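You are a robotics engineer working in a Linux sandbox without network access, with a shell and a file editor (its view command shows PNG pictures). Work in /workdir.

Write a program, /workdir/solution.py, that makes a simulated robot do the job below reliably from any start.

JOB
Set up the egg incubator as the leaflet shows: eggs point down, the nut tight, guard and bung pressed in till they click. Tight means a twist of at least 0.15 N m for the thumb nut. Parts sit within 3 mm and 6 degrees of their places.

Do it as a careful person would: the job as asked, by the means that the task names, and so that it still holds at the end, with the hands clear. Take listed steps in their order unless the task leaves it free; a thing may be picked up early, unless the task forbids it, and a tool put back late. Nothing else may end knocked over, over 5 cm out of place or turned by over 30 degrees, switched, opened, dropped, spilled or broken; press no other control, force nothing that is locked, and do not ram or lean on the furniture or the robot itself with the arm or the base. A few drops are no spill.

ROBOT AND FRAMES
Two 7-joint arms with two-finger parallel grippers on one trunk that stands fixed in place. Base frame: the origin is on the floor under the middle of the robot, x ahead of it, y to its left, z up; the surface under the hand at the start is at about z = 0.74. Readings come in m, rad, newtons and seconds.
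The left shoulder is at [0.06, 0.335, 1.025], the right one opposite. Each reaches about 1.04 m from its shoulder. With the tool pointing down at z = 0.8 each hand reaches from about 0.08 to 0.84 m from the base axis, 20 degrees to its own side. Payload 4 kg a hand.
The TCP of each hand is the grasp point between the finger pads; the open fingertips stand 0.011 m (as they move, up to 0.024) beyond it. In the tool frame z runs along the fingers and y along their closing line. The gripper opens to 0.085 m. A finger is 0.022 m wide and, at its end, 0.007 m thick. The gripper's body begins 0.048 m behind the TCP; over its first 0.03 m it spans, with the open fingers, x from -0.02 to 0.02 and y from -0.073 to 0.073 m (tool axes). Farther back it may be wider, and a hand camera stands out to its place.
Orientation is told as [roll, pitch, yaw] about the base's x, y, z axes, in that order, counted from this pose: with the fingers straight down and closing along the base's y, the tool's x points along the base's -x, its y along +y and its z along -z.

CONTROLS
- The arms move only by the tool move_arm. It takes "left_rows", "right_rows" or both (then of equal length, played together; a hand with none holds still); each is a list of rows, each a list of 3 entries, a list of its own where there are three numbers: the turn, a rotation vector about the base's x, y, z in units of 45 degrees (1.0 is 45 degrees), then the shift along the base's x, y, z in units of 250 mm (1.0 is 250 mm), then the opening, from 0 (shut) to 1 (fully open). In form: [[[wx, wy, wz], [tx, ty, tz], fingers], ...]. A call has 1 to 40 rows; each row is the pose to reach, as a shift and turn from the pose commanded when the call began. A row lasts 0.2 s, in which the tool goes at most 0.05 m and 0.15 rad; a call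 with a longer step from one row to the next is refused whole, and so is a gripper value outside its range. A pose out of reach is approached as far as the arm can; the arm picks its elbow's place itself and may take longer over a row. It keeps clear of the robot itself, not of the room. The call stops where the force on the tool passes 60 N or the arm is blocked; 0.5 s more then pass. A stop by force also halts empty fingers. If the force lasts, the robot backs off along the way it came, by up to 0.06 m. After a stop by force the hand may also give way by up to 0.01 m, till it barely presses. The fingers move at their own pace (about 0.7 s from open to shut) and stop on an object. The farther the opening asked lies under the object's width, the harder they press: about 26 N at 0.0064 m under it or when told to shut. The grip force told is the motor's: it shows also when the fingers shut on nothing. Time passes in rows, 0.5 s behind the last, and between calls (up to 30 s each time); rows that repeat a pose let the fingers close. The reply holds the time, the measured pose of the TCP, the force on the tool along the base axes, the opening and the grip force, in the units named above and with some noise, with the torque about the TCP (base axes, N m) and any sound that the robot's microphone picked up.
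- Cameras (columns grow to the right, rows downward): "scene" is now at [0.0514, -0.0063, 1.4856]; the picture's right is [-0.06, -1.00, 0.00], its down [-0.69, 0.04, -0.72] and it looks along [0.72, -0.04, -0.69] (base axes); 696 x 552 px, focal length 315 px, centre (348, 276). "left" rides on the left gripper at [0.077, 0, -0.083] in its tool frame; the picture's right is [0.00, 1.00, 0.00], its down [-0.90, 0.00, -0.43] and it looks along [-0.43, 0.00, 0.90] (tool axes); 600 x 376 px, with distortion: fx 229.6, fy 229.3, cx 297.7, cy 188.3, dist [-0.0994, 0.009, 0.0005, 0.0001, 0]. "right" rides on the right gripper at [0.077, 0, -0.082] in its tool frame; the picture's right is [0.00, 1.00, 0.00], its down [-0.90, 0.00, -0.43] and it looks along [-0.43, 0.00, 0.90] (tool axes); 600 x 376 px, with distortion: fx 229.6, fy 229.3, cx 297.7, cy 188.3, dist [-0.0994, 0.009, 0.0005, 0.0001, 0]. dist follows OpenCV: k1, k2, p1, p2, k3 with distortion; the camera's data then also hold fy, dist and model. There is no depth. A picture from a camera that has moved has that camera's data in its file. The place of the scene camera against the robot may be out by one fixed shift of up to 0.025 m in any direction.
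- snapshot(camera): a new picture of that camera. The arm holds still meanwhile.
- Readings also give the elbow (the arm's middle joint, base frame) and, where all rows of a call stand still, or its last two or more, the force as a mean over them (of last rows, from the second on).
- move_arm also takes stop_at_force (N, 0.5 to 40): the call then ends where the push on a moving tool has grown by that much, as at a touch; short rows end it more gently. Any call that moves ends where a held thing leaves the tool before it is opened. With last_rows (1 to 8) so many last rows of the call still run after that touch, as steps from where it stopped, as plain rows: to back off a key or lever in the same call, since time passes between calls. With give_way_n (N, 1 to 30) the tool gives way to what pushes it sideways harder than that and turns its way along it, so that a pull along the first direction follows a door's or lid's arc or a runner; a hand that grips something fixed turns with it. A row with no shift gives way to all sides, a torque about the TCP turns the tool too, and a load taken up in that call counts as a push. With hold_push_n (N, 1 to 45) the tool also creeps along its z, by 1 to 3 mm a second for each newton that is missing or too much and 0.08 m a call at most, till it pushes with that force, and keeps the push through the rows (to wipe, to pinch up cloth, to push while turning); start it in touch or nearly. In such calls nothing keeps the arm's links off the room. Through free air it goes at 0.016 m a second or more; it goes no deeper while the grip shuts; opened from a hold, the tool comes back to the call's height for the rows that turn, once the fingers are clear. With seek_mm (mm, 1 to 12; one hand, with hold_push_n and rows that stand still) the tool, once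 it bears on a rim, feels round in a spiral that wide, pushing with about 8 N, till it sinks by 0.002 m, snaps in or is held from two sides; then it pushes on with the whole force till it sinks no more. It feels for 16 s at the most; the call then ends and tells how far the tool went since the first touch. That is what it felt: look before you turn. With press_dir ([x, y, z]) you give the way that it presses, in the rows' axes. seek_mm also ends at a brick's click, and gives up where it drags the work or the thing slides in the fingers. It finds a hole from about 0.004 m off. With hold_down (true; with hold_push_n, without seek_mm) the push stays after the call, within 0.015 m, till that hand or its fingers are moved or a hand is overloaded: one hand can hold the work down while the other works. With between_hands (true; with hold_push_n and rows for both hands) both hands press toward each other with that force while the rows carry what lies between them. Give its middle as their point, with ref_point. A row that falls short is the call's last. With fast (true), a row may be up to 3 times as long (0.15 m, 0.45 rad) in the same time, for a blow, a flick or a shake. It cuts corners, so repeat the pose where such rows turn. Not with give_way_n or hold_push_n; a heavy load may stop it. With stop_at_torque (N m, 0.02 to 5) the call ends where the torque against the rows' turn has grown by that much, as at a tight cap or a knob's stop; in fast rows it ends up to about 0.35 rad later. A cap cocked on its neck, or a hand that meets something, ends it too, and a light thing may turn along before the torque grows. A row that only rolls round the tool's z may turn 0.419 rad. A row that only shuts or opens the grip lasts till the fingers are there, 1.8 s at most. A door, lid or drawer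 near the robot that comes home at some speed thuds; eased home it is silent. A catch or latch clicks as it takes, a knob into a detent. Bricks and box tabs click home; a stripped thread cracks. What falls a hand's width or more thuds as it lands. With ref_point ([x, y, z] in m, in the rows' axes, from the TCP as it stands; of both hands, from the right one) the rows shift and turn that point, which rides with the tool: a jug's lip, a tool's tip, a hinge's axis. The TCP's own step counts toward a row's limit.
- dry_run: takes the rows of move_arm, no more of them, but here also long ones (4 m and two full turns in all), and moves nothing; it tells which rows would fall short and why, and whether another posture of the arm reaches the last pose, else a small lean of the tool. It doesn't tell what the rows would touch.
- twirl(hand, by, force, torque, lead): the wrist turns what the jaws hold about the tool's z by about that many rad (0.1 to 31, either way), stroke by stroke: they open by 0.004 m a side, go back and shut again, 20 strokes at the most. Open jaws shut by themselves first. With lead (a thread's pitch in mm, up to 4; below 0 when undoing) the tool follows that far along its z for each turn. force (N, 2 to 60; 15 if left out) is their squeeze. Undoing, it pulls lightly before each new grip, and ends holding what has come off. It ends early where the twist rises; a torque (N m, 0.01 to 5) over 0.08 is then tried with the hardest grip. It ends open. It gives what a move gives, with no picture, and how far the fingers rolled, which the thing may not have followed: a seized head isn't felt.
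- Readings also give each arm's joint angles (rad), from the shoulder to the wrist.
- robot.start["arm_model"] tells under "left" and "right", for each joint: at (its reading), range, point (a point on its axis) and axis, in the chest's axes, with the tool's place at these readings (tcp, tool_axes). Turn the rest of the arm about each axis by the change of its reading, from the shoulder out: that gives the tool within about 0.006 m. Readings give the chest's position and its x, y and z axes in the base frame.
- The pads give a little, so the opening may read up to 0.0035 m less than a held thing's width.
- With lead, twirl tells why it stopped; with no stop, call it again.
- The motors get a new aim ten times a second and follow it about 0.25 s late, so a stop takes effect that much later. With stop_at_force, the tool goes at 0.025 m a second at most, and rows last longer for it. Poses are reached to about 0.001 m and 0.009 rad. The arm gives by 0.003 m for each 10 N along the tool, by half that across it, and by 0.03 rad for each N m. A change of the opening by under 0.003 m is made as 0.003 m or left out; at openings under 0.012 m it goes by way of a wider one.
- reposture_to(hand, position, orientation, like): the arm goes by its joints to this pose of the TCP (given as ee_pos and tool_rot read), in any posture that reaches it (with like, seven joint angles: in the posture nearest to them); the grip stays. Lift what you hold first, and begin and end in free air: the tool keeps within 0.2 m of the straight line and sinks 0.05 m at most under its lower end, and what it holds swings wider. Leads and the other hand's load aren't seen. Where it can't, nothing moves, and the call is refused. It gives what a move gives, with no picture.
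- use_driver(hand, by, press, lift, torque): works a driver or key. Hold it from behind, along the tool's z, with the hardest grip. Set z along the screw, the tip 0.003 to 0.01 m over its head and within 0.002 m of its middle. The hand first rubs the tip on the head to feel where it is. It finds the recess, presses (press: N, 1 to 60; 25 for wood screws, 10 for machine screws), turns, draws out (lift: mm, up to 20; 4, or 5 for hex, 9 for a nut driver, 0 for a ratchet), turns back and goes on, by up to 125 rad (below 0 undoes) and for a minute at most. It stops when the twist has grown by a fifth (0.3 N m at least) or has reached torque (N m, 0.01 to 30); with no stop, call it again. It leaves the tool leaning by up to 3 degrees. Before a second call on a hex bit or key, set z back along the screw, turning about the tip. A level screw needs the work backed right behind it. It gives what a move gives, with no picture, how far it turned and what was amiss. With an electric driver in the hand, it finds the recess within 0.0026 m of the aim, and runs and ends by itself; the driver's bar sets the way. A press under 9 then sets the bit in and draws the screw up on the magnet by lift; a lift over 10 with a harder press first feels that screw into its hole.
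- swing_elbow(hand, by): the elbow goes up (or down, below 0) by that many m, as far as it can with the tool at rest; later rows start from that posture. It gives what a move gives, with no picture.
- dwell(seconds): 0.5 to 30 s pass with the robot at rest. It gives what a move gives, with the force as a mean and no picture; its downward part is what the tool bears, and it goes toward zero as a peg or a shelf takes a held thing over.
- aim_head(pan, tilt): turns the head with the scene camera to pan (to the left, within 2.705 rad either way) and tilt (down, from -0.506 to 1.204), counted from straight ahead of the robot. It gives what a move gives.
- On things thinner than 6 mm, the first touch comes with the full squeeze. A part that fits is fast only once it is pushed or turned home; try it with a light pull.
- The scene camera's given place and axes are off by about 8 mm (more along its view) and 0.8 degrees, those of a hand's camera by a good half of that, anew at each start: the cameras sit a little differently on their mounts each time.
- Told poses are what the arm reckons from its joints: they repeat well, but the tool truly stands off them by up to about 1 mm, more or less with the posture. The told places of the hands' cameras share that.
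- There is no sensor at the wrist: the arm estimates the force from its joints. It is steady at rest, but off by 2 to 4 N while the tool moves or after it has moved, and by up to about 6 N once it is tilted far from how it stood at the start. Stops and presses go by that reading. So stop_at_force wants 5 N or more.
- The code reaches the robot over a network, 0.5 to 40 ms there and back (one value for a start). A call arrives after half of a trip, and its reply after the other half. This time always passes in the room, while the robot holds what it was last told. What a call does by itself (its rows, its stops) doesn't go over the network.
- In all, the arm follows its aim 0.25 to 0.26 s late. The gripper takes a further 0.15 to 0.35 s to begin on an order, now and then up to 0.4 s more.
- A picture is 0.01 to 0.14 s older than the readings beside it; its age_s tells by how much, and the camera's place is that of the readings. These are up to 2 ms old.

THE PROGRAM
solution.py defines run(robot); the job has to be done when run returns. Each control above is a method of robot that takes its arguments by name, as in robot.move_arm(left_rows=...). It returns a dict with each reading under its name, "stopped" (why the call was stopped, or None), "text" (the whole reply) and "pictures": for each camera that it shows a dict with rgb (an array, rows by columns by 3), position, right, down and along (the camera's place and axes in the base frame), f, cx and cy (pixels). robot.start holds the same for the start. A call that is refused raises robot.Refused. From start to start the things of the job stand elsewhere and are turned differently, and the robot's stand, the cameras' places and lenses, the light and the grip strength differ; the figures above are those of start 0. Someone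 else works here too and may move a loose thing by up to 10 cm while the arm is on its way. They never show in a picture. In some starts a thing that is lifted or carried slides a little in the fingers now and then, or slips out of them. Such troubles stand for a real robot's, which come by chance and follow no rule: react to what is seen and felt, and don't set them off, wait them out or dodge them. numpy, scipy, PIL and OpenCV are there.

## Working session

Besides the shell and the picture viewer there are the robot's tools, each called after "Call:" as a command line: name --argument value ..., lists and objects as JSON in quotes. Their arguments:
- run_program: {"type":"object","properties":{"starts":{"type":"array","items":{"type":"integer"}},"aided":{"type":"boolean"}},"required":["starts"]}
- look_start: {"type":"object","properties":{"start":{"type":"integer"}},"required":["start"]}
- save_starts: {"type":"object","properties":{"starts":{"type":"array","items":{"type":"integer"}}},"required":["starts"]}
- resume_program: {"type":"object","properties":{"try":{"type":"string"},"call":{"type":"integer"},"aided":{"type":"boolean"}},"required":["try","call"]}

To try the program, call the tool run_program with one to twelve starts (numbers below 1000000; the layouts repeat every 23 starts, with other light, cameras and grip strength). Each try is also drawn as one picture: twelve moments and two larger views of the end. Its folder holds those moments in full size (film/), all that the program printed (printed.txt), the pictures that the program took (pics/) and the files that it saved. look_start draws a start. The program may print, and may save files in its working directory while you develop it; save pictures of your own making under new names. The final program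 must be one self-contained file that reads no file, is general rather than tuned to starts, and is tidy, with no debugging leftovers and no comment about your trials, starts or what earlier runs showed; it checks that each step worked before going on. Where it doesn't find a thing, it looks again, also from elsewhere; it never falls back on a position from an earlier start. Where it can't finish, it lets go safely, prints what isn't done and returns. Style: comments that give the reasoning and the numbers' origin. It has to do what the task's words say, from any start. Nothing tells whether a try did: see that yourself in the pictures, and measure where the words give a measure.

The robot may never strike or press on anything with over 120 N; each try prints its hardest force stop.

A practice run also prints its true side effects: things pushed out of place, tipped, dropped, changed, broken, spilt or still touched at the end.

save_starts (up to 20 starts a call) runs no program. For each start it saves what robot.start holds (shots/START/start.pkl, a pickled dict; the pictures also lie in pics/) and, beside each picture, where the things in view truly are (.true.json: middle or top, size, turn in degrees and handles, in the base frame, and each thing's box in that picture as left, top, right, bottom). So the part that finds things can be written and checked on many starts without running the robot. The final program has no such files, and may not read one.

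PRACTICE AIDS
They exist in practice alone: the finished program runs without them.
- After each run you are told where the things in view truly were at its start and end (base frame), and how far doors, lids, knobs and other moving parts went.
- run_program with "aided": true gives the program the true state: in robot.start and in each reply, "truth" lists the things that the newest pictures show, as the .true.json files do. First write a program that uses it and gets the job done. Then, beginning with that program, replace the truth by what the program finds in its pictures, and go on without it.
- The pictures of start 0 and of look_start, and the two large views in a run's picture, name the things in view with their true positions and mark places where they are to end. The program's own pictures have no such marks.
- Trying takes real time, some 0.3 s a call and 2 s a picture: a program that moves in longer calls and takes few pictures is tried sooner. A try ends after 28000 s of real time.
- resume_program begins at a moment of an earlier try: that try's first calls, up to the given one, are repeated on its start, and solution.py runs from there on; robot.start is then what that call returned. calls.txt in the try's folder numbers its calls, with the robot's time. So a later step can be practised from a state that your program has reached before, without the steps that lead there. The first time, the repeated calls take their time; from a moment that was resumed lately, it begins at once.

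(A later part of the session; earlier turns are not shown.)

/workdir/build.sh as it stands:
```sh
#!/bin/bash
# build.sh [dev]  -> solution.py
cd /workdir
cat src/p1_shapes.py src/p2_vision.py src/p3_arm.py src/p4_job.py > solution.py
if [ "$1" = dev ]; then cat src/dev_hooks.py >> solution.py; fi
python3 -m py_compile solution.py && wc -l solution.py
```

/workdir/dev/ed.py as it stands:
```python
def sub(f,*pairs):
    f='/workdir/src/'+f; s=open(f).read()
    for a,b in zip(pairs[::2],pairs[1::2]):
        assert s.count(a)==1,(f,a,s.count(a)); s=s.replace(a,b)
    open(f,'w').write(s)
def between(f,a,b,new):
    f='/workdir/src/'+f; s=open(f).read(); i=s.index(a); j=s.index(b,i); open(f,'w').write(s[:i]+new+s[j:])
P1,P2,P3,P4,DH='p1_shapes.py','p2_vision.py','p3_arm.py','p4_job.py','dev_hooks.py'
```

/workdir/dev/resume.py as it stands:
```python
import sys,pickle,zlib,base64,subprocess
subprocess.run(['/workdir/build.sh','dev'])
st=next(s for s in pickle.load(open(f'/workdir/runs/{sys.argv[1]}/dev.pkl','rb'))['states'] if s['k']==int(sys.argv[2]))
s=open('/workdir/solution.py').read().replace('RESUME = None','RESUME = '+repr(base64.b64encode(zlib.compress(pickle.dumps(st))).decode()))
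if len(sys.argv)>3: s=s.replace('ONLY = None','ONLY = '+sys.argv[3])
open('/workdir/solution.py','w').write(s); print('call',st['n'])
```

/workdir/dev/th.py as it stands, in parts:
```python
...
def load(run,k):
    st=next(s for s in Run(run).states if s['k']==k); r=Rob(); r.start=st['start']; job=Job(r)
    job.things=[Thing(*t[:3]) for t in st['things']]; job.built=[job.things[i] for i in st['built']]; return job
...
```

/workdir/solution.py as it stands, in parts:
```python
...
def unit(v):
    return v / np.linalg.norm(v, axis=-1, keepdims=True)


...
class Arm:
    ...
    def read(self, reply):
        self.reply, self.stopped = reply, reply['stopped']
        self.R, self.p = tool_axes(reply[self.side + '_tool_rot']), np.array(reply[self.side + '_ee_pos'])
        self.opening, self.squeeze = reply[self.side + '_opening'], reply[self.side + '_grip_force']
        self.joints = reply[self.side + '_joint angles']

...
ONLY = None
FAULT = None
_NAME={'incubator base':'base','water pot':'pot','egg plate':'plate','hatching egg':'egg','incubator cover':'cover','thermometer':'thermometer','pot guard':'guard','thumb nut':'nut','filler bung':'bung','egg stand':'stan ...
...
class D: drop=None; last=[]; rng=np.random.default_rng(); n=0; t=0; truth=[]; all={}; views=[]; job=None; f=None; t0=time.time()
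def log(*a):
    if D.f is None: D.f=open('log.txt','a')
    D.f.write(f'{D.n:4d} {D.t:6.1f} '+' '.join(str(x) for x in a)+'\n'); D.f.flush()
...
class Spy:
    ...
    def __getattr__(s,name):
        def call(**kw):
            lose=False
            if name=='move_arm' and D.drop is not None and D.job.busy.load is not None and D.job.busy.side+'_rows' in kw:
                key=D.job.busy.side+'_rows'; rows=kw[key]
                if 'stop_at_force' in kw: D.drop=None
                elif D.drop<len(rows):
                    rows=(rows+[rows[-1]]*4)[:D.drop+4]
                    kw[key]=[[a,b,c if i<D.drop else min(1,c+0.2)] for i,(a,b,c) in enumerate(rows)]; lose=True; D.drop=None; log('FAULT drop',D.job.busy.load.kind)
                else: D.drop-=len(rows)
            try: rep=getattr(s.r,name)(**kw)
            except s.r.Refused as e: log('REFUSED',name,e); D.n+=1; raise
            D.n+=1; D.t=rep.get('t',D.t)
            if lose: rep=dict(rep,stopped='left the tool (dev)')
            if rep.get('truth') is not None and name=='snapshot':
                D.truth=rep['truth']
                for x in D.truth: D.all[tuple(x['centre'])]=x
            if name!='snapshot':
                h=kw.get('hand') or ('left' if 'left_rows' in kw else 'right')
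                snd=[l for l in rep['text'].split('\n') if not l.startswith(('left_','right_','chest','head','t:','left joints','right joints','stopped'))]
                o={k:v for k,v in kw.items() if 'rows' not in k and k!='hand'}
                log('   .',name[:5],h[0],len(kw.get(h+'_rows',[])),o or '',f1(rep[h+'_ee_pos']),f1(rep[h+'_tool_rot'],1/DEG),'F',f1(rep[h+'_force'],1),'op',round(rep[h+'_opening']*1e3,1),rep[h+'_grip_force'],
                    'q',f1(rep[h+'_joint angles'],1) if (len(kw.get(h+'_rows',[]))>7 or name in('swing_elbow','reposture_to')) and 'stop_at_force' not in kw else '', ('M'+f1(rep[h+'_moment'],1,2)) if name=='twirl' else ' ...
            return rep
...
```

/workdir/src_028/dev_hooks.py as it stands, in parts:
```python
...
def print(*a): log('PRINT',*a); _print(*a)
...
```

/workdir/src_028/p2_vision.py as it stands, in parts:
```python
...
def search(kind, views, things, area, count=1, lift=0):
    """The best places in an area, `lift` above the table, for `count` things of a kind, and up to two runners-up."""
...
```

```bash
cd /workdir && cat runs/029_start122/log.txt | grep -v '   \. ' | grep -v ' look ' | grep -v 'thing ' | cut -c1-170 | head -70
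```

```text
 359    0.0 STEP 13 the thermometer cpu 1 real 814
 359    0.0 PLAN thermometer (513.0,-551.0,754.5) left cost 10.2 w 30 room 12 Seat (584.4,-195.5,816.6) t0 0.4s
 362  770.7 refit [362] thermometer:0.76(513.5,-550.1,754.5) t90.0 moved (0.1,0.8,0.0)
 366  775.4 refit [366] thermometer:0.67(514.2,-550.4,753.5) t89.7 moved (-0.6,-0.6,-0.8)
 366  775.4 refit [362, 366] thermometer:0.70(514.0,-550.2,754.3) t90.0 moved (-0.6,-0.3,-0.2)
 370  781.5 PRINT Setback: the thermometer slipped out of the fingers.
 377  798.2 refit [375, 377] cover:0.44(584.5,-100.5,781.6) t0.0 moved (0.0,0.0,0.0)
 381  806.1 CLOSER thermometer:0.73(571.5,-264.0,741.1) t68.0 -> thermometer:0.78(571.3,-263.4,741.1) t68.0
 381  806.1 PLAN thermometer (571.3,-263.4,741.1) left cost 17.0 w 30 room 12 Seat (584.4,-195.5,816.6) t0 2.1s
 384  818.1 refit [384] thermometer:0.72(570.6,-264.0,741.1) t68.0 moved (-0.8,-0.3,0.0)
 388  822.5 refit [388] thermometer:0.78(570.3,-262.7,742.4) t69.0 moved (0.1,0.2,0.6)
 388  822.5 refit [384, 388] thermometer:0.77(570.2,-263.5,740.3) t68.0 moved (-0.0,-0.3,-0.8)
 392  830.9 load thermometer:0.00(584.3,-196.1,886.6) t0.3 px 0.25 slip (-0.4,-1.0,-0.3) (0.1,-0.5,-0.2) illus (0.6,-0.0,-0.9) (0.0,1.0,0.0) 
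 392  830.9 refit [392] cover:0.88(584.4,-100.3,781.8) t0.0 moved (-0.2,0.2,0.2)
 394  832.7 load thermometer:0.00(584.9,-194.2,863.3) t0.3 px 0.19 slip (-0.3,-1.0,-0.3) (0.1,-0.5,-0.1) illus (0.6,-0.0,-0.9) (0.0,1.0,0.0) 
 394  832.7 refit [392, 394] cover:0.84(584.2,-100.5,781.3) t0.0 moved (-0.1,-0.3,-0.5)
 398  842.4 lower thermometer True before (-0.6,-0.2,36.2) (0.1,-0.2,-0.3) after (0.5,-0.5,7.0) F (0.2,-2.3,0.6) 
 406  861.5 refit [404, 406] cover:0.68(584.6,-101.1,781.9) t0.0 moved (0.4,-0.6,0.6)
 406  861.5 inspect thermometer:0.72(585.4,-196.1,816.3) t0.3 off seat (0.9,0.1,-0.6) dyaw 0.3
 406  861.5 PRINT done sim 862 cpu 9 real 924
```

```bash
cd /workdir && cat > /tmp/e.py <<'E'
exec(open('/workdir/dev/ed.py').read())
sub(DH,"                if 'stop_at_force' in kw: D.drop=None\n",
"""                if 'stop_at_force' in kw and D.drop>500:
                    d=np.r_[D.rng.uniform(-1,1,2)*0.02+0.03*unit(D.job.built[0].p-D.job.busy.p)[:2],-0.04]/0.25
                    kw={key:[[[0,0,0],(d*min(i/4,1)).tolist(),rows[0][2]+0.2*(i>5)] for i in range(1,11)]}; lose=True; D.drop=None; log('FAULT drop',D.job.busy.load.kind)
                elif 'stop_at_force' in kw: D.drop=None
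""")
E
python3 /tmp/e.py; python3 dev/resume.py 028_start122 12 && sed -i "s/^FAULT = None/FAULT = dict(drop=1,tilt=0,steps=[12,13],rows=[999])/" solution.py; grep -n '^FAULT' solution.py
```

```text
2048 solution.py
call 331
1913:FAULT = dict(drop=1,tilt=0,steps=[12,13],rows=[999])
```

Call:
resume_program --try "028_start122" --call 331

```text
start 122: the program ran to its end; ended at 1274 s after 216 calls; force stops 0; side effects: in dial on the floor; picture: runs/030_start122/film.png
truly, at the start (base frame, m): incubator base middle [0.585, -0.1, 0.772], turned -90.0 degrees; water pot middle [0.42, 0.15, 0.758], turned 19.0 degrees; egg plate middle [0.403, -0.117, 0.757], turned 93.0 degrees; hatching egg middle [0.822, -0.396, 0.768], turned 30.0 degrees; hatching egg middle [0.761, -0.202, 0.768], turned 42.0 degrees; hatching egg middle [0.553, -0.419, 0.768], turned -143.0 degrees; hatching egg middle [0.767, -0.034, 0.768], turned 31.0 degrees; hatching egg middle [0.757, -0.482, 0.768], turned 31.0 degrees; hatching egg middle [0.563, -0.286, 0.768], turned -48.0 degrees; incubator cover middle [0.634, 0.345, 0.784], turned -11.0 degrees; thermometer middle [0.509, -0.529, 0.755], turned -170.0 degrees; pot guard middle [0.662, 0.148, 0.752], turned -122.0 degrees; thumb nut middle [0.578, 0.079, 0.751], turned -109.0 degrees; filler bung middle [0.735, -0.104, 0.75], turned 9.0 degrees; egg stand middle [0.697, -0.362, 0.755], turned -95.0 degrees
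truly, at the end (base frame, m): incubator base middle [0.585, -0.101, 0.772], turned -90.0 degrees; water pot middle [0.585, -0.001, 0.78], turned 119.0 degrees; egg plate middle [0.585, -0.131, 0.799], turned -90.0 degrees; hatching egg middle [0.553, -0.193, 0.798], turned -180.0 degrees; hatching egg middle [0.553, -0.069, 0.798], turned 117.0 degrees; hatching egg middle [0.553, -0.131, 0.798], turned -53.0 degrees; hatching egg middle [0.617, -0.069, 0.798], turned 91.0 degrees; hatching egg middle [0.617, -0.193, 0.798], turned 15.0 degrees; hatching egg middle [0.617, -0.131, 0.798], turned 57.0 degrees; incubator cover middle [0.585, -0.1, 0.826], turned -90.0 degrees; thermometer middle [-0.864, -1.09, 0.014], turned 44.0 degrees; pot guard middle [0.585, -0.001, 0.804], turned 73.0 degrees; thumb nut middle [0.584, -0.162, 0.799], turned 50.0 degrees; filler bung middle [0.584, 0.0, 0.854], turned -88.0 degrees; thermometer block middle [0.64, -0.525, 0.755], turned -90.0 degrees; queen cage middle [0.52, 0.925, 0.772], turned -90.0 degrees
Setback: something is in the way of the bung.
Setback: the thermometer slipped out of the fingers.
Setback: neither hand reaches the thermometer.
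Setback: neither hand reaches the thermometer.
Setback: neither hand reaches the thermometer.
Setback: neither hand reaches the thermometer.
Setback: neither hand reaches the thermometer.
Setback: neither hand reaches the thermometer.
Setback: neither hand reaches the thermometer.
Setback: neither hand reaches the thermometer.
Setback: neither hand reaches the thermometer.
Setback: neither hand reaches the thermometer.
Stopped: neither hand reaches the thermometer at the thermometer
done sim 1267 cpu 174 real 1282
```

```bash
cd /workdir && cat runs/030_start122/log.txt | grep -v ' look ' | grep -v 'thing ' | grep -E 'heard|FAULT|PRINT|CLOSER|PLAN|STEP|inspect|thermometer' | cut -c1-200 | head -70
```

```text
 331    0.0 STEP 12 the bung cpu 1 real 716
 331    0.0 PLAN bung (735.2,-103.9,740.0) right cost 3.3 w 27 room 12 Seat (583.9,-0.1,844.0) t0 0.9s
 342  732.8 FAULT drop bung
 351  747.4 PLAN bung (579.6,-16.9,849.9) right cost 1.4 w 27 room 12 Seat (584.6,-0.5,843.9) t0 1.4s
 371  775.0 inspect bung:0.81(584.5,-0.2,851.1) t0.3 off seat (0.6,0.2,7.8) dyaw -0.1
 377  787.0    . move_ r 34 {'stop_at_force': 30} (583.0,-0.7,887.7) (0.1,0.7,-150.1) F (0.1,-3.4,2.1) op 0.0 22.2 q   stopped in row 32 (right hand): the force on the tool changed by as much as was a
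 378  788.7 STEP 13 the thermometer cpu 8 real 804
 378  788.7 PLAN thermometer (513.0,-551.0,754.5) left cost 10.2 w 30 room 12 Seat (584.6,-195.5,816.3) t0 0.3s
 381  800.2 refit [381] thermometer:0.77(513.8,-550.1,754.5) t90.0 moved (0.5,0.8,0.0)
 385  804.8 refit [385] thermometer:0.75(512.9,-550.5,754.6) t90.2 moved (-1.3,-0.5,-0.1)
 385  804.8 refit [381, 385] thermometer:0.71(514.1,-550.2,754.3) t90.0 moved (-1.2,-0.4,-0.2)
 389  811.2 PRINT Setback: the thermometer slipped out of the fingers.
 390  812.1    . move_ l 1  (408.8,-318.6,857.8) (-0.5,52.6,102.3) F (-0.2,-3.1,-1.8) op 37.2 0.1 q    ['heard: thud, thud, thud']
 403  854.0 CLOSER thermometer:0.48(613.9,-162.6,850.4) t68.0 -> None
 407  869.3 CLOSER thermometer:0.48(603.7,-136.9,863.8) t90.0 -> None
 411  881.3 CLOSER thermometer:0.47(499.2,-142.5,863.8) t90.0 -> None
 415  898.9 CLOSER thermometer:0.53(511.4,-241.8,803.2) t90.0 -> None
 420  916.3 CLOSER thermometer:0.41(515.6,-208.3,789.8) t68.0 -> None
 424  931.0 CLOSER thermometer:0.40(815.4,-275.2,771.1) t68.0 -> None
 428  940.0 CLOSER thermometer:0.37(778.4,-268.9,784.5) t90.0 -> None
 432  952.7 CLOSER thermometer:0.36(662.2,-313.4,784.5) t90.0 -> None
 441  982.3 CLOSER thermometer:0.48(657.8,-172.3,850.4) t68.0 -> None
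 445  995.0 CLOSER thermometer:0.42(591.3,-100.3,863.8) t90.0 -> None
 449 1009.3 CLOSER thermometer:0.41(528.9,-85.9,850.4) t68.0 -> None
 458 1038.0 CLOSER thermometer:0.45(506.4,-51.8,803.2) t90.0 -> None
 466 1058.4 CLOSER thermometer:0.45(632.4,-427.4,771.1) t68.0 -> thermometer:0.63(646.5,-335.3,743.7) t49.7
 466 1058.4 PLAN none
 468 1068.0 refit [468] thermometer:0.65(646.1,-331.9,743.7) t49.7 moved (-0.4,3.4,0.0)
 484 1106.0 CLOSER thermometer:0.43(461.1,-123.1,786.7) t180.0 -> None
 488 1114.0 CLOSER thermometer:0.36(559.2,-234.8,741.1) t68.0 -> None
 492 1126.2 CLOSER thermometer:0.66(693.6,-35.9,863.8) t90.0 -> None
 497 1145.5 CLOSER thermometer:0.49(637.9,-115.8,863.8) t90.0 -> None
 501 1164.0 CLOSER thermometer:0.59(669.6,-62.1,803.2) t90.0 -> thermometer:0.56(660.5,-60.9,789.7) t87.4
 501 1164.0 DRAWN thermometer:0.65(646.1,-331.9,743.7) t49.7
 501 1164.0 PLAN none
 501 1164.0 PRINT Setback: neither hand reaches the thermometer.
 506 1173.9 refit [504, 506] thermometer:0.58(660.2,-59.7,789.7) t87.4 moved (-0.6,1.2,0.0)
 506 1173.9 PLAN none
 506 1173.9 PRINT Setback: neither hand reaches the thermometer.
 511 1185.5 refit [509, 511] thermometer:0.61(660.4,-54.5,789.7) t87.4 moved (-0.0,5.2,0.0)
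 511 1185.5 PLAN none
 511 1185.5 PRINT Setback: neither hand reaches the thermometer.
 516 1197.1 refit [516, 514] thermometer:0.63(660.0,-54.8,789.7) t87.4 moved (0.1,-0.3,0.0)
 516 1197.1 PLAN none
 516 1197.1 PRINT Setback: neither hand reaches the thermometer.
 521 1208.7 refit [521, 519] thermometer:0.58(660.1,-54.0,789.7) t87.4 moved (0.2,0.8,0.0)
 521 1208.7 PLAN none
 521 1208.7 PRINT Setback: neither hand reaches the thermometer.
 526 1220.3 refit [526, 524] thermometer:0.62(660.1,-53.1,789.7) t87.4 moved (-0.4,0.9,0.0)
 526 1220.3 PLAN none
 526 1220.3 PRINT Setback: neither hand reaches the thermometer.
 531 1232.0 refit [529, 531] thermometer:0.61(660.5,-54.1,789.7) t87.4 moved (-0.1,-1.0,0.0)
 531 1232.0 PLAN none
 531 1232.0 PRINT Setback: neither hand reaches the thermometer.
 536 1243.7 refit [536, 534] thermometer:0.60(659.9,-52.7,789.7) t87.4 moved (0.4,1.4,0.0)
 536 1243.7 PLAN none
 536 1243.7 PRINT Setback: neither hand reaches the thermometer.
 541 1255.4 refit [541, 539] thermometer:0.56(660.1,-54.4,789.7) t87.4 moved (0.1,-1.7,0.0)
 541 1255.4 PLAN none
 541 1255.4 PRINT Setback: neither hand reaches the thermometer.
 546 1267.1 refit [544, 546] thermometer:0.59(660.7,-54.0,789.7) t87.4 moved (-0.2,0.4,0.0)
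 546 1267.1 PLAN none
 546 1267.1 PRINT Setback: neither hand reaches the thermometer.
 546 1267.1 PRINT Stopped: neither hand reaches the thermometer at the thermometer
 546 1267.1 PRINT done sim 1267 cpu 174 real 1282
```

View /workdir/runs/030_start122/film.png

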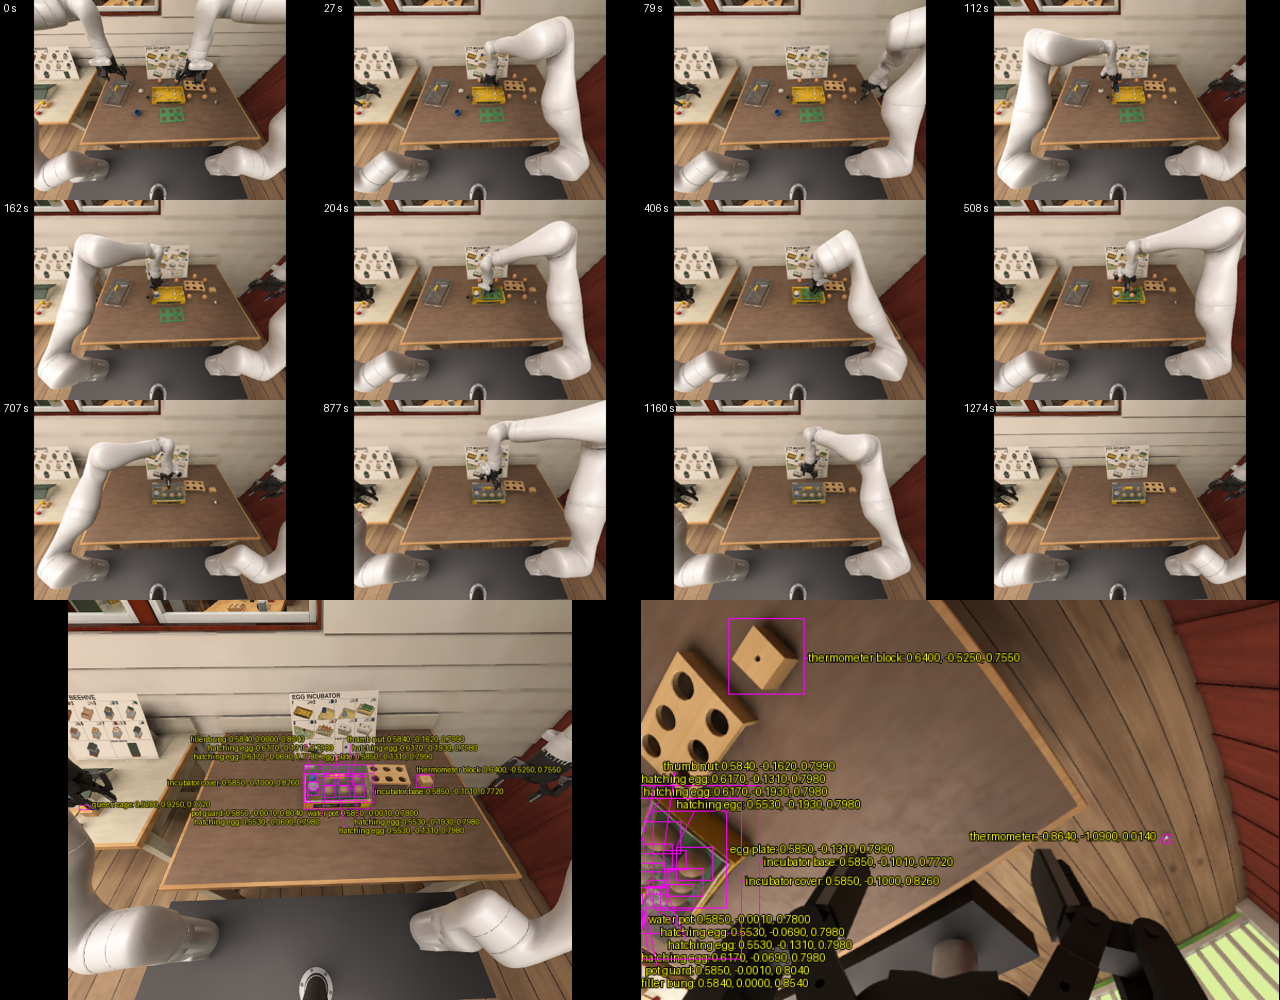

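```bash
cd /workdir && for r in 028_start122:359:380 029_start122:359:372 030_start122:378:391; do IFS=: read a b c <<< "$r"; echo == $a; awk -v b=$b -v c=$c '$1>b && $1<=c' runs/$a/log.txt | grep '   \. ' | cut -c1-230; done
```

```text
== 028_start122
 360  763.5    . move_ r 17  (399.0,-621.4,980.1) (0.1,0.0,140.2) F (-0.7,-1.0,-0.6) op 0.0 23.6 q (-0.7,0.4,0.1,1.6,-0.0,1.2,0.0)   
 361  770.7    . move_ l 31  (503.6,-495.9,837.1) (0.0,52.4,99.6) F (-0.8,-2.4,-2.0) op 41.5 0.1 q (0.8,1.5,-1.0,0.5,0.8,0.5,0.4)   
 363  771.6    . move_ l 2  (503.5,-494.8,822.8) (0.0,52.4,100.1) F (-1.8,-3.4,-1.2) op 41.5 0.1 q    
 364  772.6    . move_ l 2  (503.5,-494.2,812.6) (0.0,52.4,100.6) F (-0.3,-2.3,-0.7) op 41.5 0.0 q    
 365  775.3    . move_ l 11 {'stop_at_force': 10} (503.0,-495.3,767.0) (0.2,52.9,100.3) F (-0.3,-3.0,-1.0) op 41.5 0.0 q    
 367  776.7    . move_ l 1  (502.9,-495.3,767.0) (0.2,52.9,100.3) F (-0.3,-3.1,-0.9) op 30.0 18.5 q    
 368  778.5    . move_ l 6  (503.3,-495.4,837.3) (0.2,52.8,100.3) F (-0.3,-2.5,-2.3) op 30.0 19.3 q    
 369  786.5    . move_ l 35  (439.7,-76.0,931.7) (1.5,-26.4,-124.6) F (-0.2,-2.4,-0.3) op 30.0 18.7 q (0.6,0.7,0.1,1.4,-0.6,1.2,-1.2)   
 370  789.4    . move_ l 11  (586.8,-183.0,942.9) (1.8,-36.9,-106.1) F (0.6,-2.7,-1.3) op 30.0 19.0 q (0.6,1.0,0.1,0.8,-0.8,1.3,-1.6)   
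 372  791.2    . move_ l 6 {'stop_at_force': 12} (588.0,-182.7,920.5) (2.0,-38.4,-106.2) F (0.1,-2.6,0.6) op 30.0 18.6 q    
 374  792.4    . move_ l 2  (587.9,-181.8,916.5) (1.5,-38.5,-105.6) F (0.7,-1.7,-0.4) op 30.0 19.0 q    
 375  793.4    . move_ l 2  (587.7,-183.1,913.5) (2.1,-38.4,-106.0) F (-0.4,-1.5,-0.8) op 30.0 19.5 q    
 376  794.3    . move_ l 2  (587.7,-181.8,909.9) (1.5,-38.5,-105.6) F (-1.0,-2.4,-0.6) op 30.0 18.9 q    
 377  797.2    . move_ l 31 {'stop_at_force': 5} (587.7,-181.8,896.9) (1.4,-38.5,-105.6) F (-1.6,-2.9,-0.3) op 22.7 0.0 q   stopped in row 13 (left hand): the held thing left the tool; the commanded pose is now the measured one 
 378  798.9    . move_ l 6 {'stop_at_force': 12} (587.9,-182.2,920.9) (1.5,-38.4,-105.6) F (0.1,-1.5,-1.2) op 22.7 0.2 q    
 379  800.0    . move_ l 1  (587.9,-182.5,921.3) (1.9,-38.4,-105.9) F (-0.7,-2.4,-0.5) op 36.7 0.1 q    
 380  801.0    . move_ l 2  (587.8,-182.5,921.2) (1.9,-38.4,-105.9) F (-0.6,-2.5,-0.5) op 36.7 0.2 q    
== 029_start122
 360  763.5    . move_ r 17  (399.1,-621.4,980.1) (0.2,-0.2,140.4) F (-0.7,-0.7,0.0) op 0.0 22.4 q (-0.7,0.4,0.1,1.6,-0.0,1.2,0.0)   
 361  770.7    . move_ l 31  (503.5,-495.1,836.6) (-0.2,52.4,99.5) F (-1.4,-3.2,-1.8) op 41.5 0.0 q (0.8,1.5,-1.1,0.5,0.8,0.5,0.3)   
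 363  771.7    . move_ l 2  (503.8,-495.5,823.9) (0.5,52.4,100.6) F (-2.0,-3.1,-1.6) op 41.5 0.0 q    
 364  772.7    . move_ l 2  (502.8,-494.6,812.2) (-0.3,52.4,100.5) F (-0.2,-1.9,-0.9) op 41.5 0.1 q    
 365  775.4    . move_ l 11 {'stop_at_force': 10} (503.9,-494.8,767.0) (-0.1,52.9,100.1) F (-0.8,-3.4,-0.3) op 41.5 0.0 q    
 367  776.5    . move_ l 2  (502.5,-495.8,767.4) (-0.3,52.4,101.4) F (-0.3,-2.1,-1.7) op 41.5 0.1 q    
 368  777.6    . move_ l 1  (502.6,-495.8,767.6) (0.5,52.4,102.1) F (-1.1,-2.5,-1.1) op 30.0 18.6 q    
 369  779.3    . move_ l 6  (502.0,-495.1,836.6) (0.6,52.3,102.1) F (-0.3,-2.0,-2.1) op 30.0 18.8 q    
 370  781.5    . move_ l 35  (408.4,-318.5,857.1) (0.3,52.7,102.3) F (-0.6,-1.7,-0.4) op 23.2 0.0 q (0.8,0.9,-0.3,1.6,0.7,-0.3,-0.3)  stopped in row 6 (left hand): the held thing left the tool; the commanded pose is now the measur
 371  782.5    . move_ l 1  (408.3,-318.7,857.2) (0.3,52.7,102.3) F (-0.5,-2.1,-0.7) op 37.2 0.2 q    
 372  783.8    . move_ l 4  (408.7,-318.5,900.7) (0.3,52.7,102.3) F (-0.1,-2.0,-0.6) op 37.2 0.1 q    
== 030_start122
 379  793.0    . move_ r 17  (399.0,-621.8,979.6) (-0.2,0.2,140.0) F (-0.5,-1.2,-0.2) op 0.0 22.8 q (-0.7,0.4,0.1,1.6,-0.0,1.2,0.0)   
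 380  800.2    . move_ l 31  (503.5,-496.0,836.6) (0.0,52.6,99.9) F (-1.0,-1.6,-0.3) op 41.5 0.0 q (0.8,1.5,-1.0,0.5,0.8,0.5,0.3)   
 382  801.2    . move_ l 2  (504.1,-495.0,823.9) (0.1,52.6,100.0) F (-0.3,-3.0,-0.8) op 41.5 0.0 q    
 383  802.1    . move_ l 2  (504.2,-494.7,812.9) (-0.1,52.1,100.3) F (-1.0,-2.7,-1.6) op 41.5 0.0 q    
 384  804.8    . move_ l 11 {'stop_at_force': 10} (503.2,-494.6,766.5) (0.2,52.6,100.5) F (-0.4,-2.6,-1.7) op 41.5 0.2 q    
 386  805.9    . move_ l 2  (501.5,-496.1,766.3) (-0.3,52.7,102.3) F (-1.5,-2.6,-1.9) op 41.5 0.0 q    
 387  807.4    . move_ l 1  (502.4,-496.2,767.7) (-0.3,52.8,102.3) F (-1.0,-3.1,-0.1) op 30.0 19.2 q    
 388  809.1    . move_ l 6  (502.1,-495.8,836.4) (-0.3,52.7,102.3) F (-1.4,-1.6,-1.6) op 30.0 18.8 q    
 389  811.2    . move_ l 35  (408.9,-318.5,857.8) (-0.5,52.6,102.4) F (-0.6,-2.6,-1.4) op 23.2 0.1 q (0.8,0.9,-0.3,1.6,0.7,-0.3,-0.3)  stopped in row 6 (left hand): the held thing left the tool; the commanded pose is now the measu
 390  812.1    . move_ l 1  (408.8,-318.6,857.8) (-0.5,52.6,102.3) F (-0.2,-3.1,-1.8) op 37.2 0.1 q    ['heard: thud, thud, thud']
 391  813.4    . move_ l 4  (409.5,-318.9,900.4) (-0.5,52.6,102.4) F (-0.6,-2.2,-1.5) op 37.2 0.1 q    
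```

```bash
cd /workdir && cat dev/at.py; python3 dev/dv.py 030_start122 2 3 200,130,400,330 381 385 381r 385r
```

```text
exec(open('/workdir/dev/dv.py').read().split("if __name__")[0])
# at.py run x,y,z(mm) kind half scale cols n...   (crop round a point)
r=Run(sys.argv[1]); c=np.array([float(x) for x in sys.argv[2].split(',')])*MM; kind=sys.argv[3]; h=int(sys.argv[4]); sc=float(sys.argv[5]); ims=[]
for n in sys.argv[7:]:
    v=r(int(n.rstrip('r'))); ts=[t for t in v.things+([v.held] if v.held else []) if t.kind==kind]
    u,w=v.project(c).astype(int); u=np.clip(u,h,600-h); w=np.clip(w,h,376-h)
    ims.append(overlay(v,[] if n.endswith('r') else ts,sc,(u-h,w-h,u+h,w+h)))
mont(ims,int(sys.argv[6]))
```

View /workdir/pics/m1.png

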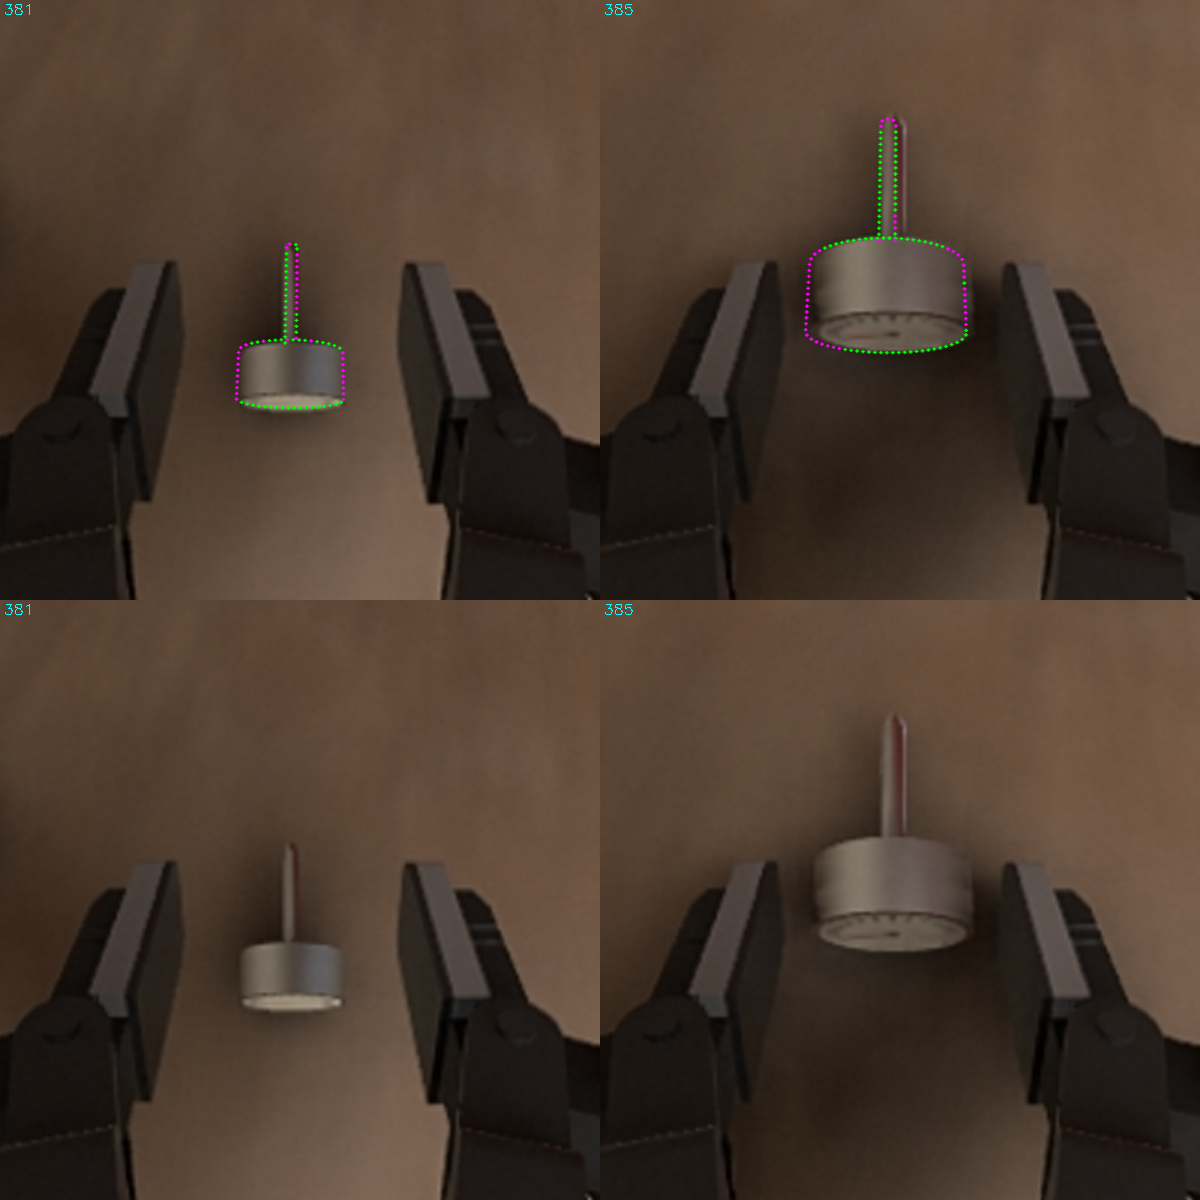

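```bash
cd /workdir && cat > dev/rolls.py <<'E'
import glob,re,numpy as np,sys
for f in sorted(glob.glob('/workdir/runs/'+(sys.argv[1] if len(sys.argv)>1 else '*')+'/log.txt')):
    L=open(f).read().split('\n'); prev=None; plan=None
    for i,l in enumerate(L):
        m=re.search(r'PLAN (\w+) \(([^)]*)\)',l)
        if m: plan=m; t0=float(l.split()[1])
        m=re.search(r'\. move_ (\w) (\d+) (\{[^}]*\})? ?\(([^)]*)\)',l)
        if not m: continue
        p=np.array(eval(m[4]))
        if 'left the tool' in l and plan:
            row=re.search(r'in row (\d+)',l); n=int(row[1]) if row else 0
            nxt=next((re.search(r'PLAN (\w+) \(([^)]*)\)',x) for x in L[i:] if re.search(r'PLAN (\w+) \(',x)),None)
            q=np.array(eval(nxt[2])) if nxt else np.full(3,np.nan)
            v=(p-prev)/max(n,1)/0.2
            print(f.split('/')[3],plan[1],'dev' if '(dev)' in l else 'REAL','row',n,'/',m[2],'z %.0f'%(p[2]-740),'vxy %.0f vz %.0f'%(np.hypot(*v[:2]),v[2]),'went %.0f'%np.hypot(*(q-p)[:2]),nxt[1] if nxt and nxt[1]!=plan[1] else '') if '(dev)' not in l else None
        prev=p
E
python3 dev/rolls.py
```

```text
010_start2 plate REAL row 4 / 8 z 130 vxy 65 vz 33 went nan 
013_start9 cover REAL row 7 / 15 z 237 vxy 95 vz 50 went 23 
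014_start1 cover REAL row 7 / 16 z 236 vxy 104 vz 50 went 60 
014_start10 pot REAL row 6 / 6 z 110 vxy 0 vz 59 went 24 
014_start10 nut REAL row 6 / 6 z 103 vxy 0 vz 59 went 3 
014_start10 egg REAL row 7 / 14 z 144 vxy 114 vz 18 went 45 
014_start10 egg REAL row 6 / 6 z 121 vxy 1 vz 58 went 6 
014_start5 pot REAL row 6 / 6 z 110 vxy 0 vz 58 went 1 
014_start5 egg REAL row 6 / 6 z 120 vxy 0 vz 59 went 36 
014_start5 egg REAL row 8 / 9 z 149 vxy 127 vz 19 went 76 
014_start5 egg REAL row 6 / 6 z 105 vxy 0 vz 58 went 33 
014_start9 pot REAL row 4 / 18 z 132 vxy 35 vz 25 went nan 
015_start10 egg REAL row 6 / 24 z 160 vxy 31 vz 33 went 16 
016_start14 egg REAL row 6 / 6 z 150 vxy 0 vz 58 went 405 
016_start16 guard REAL row 15 / 22 z 150 vxy 90 vz 14 went 31 
016_start22 egg REAL row 6 / 6 z 117 vxy 0 vz 59 went 295 
016_start22 egg REAL row 6 / 6 z 119 vxy 0 vz 58 went 18 
017_start22 pot REAL row 6 / 8 z 132 vxy 117 vz 17 went 34 
017_start38 egg REAL row 5 / 6 z 148 vxy 1 vz 66 went 7 
018_start2 cover REAL row 4 / 6 z 152 vxy 1 vz 67 went 4 
020_start101 egg REAL row 6 / 6 z 102 vxy 0 vz 58 went 115 
020_start105 cover REAL row 9 / 11 z 186 vxy 127 vz -63 went 31 
024_start106 cover REAL row 4 / 23 z 237 vxy 3 vz 90 went 7 
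024_start107 egg REAL row 5 / 6 z 111 vxy 1 vz 59 went 6 
027_start114 egg REAL row 6 / 6 z 119 vxy 1 vz 58 went 5 
028_start120 bung REAL row 8 / 16 z 167 vxy 46 vz 40 went 254 
028_start120 bung REAL row 9 / 31 z 150 vxy 16 vz 29 went 71 
028_start122 egg REAL row 6 / 6 z 118 vxy 0 vz 58 went 11 
028_start122 thermometer REAL row 13 / 31 z 157 vxy 0 vz -5 went 54 
029_start122 thermometer REAL row 6 / 35 z 117 vxy 167 vz 17 went 172 
030_start122 thermometer REAL row 6 / 35 z 118 vxy 167 vz 18 went nan 
```

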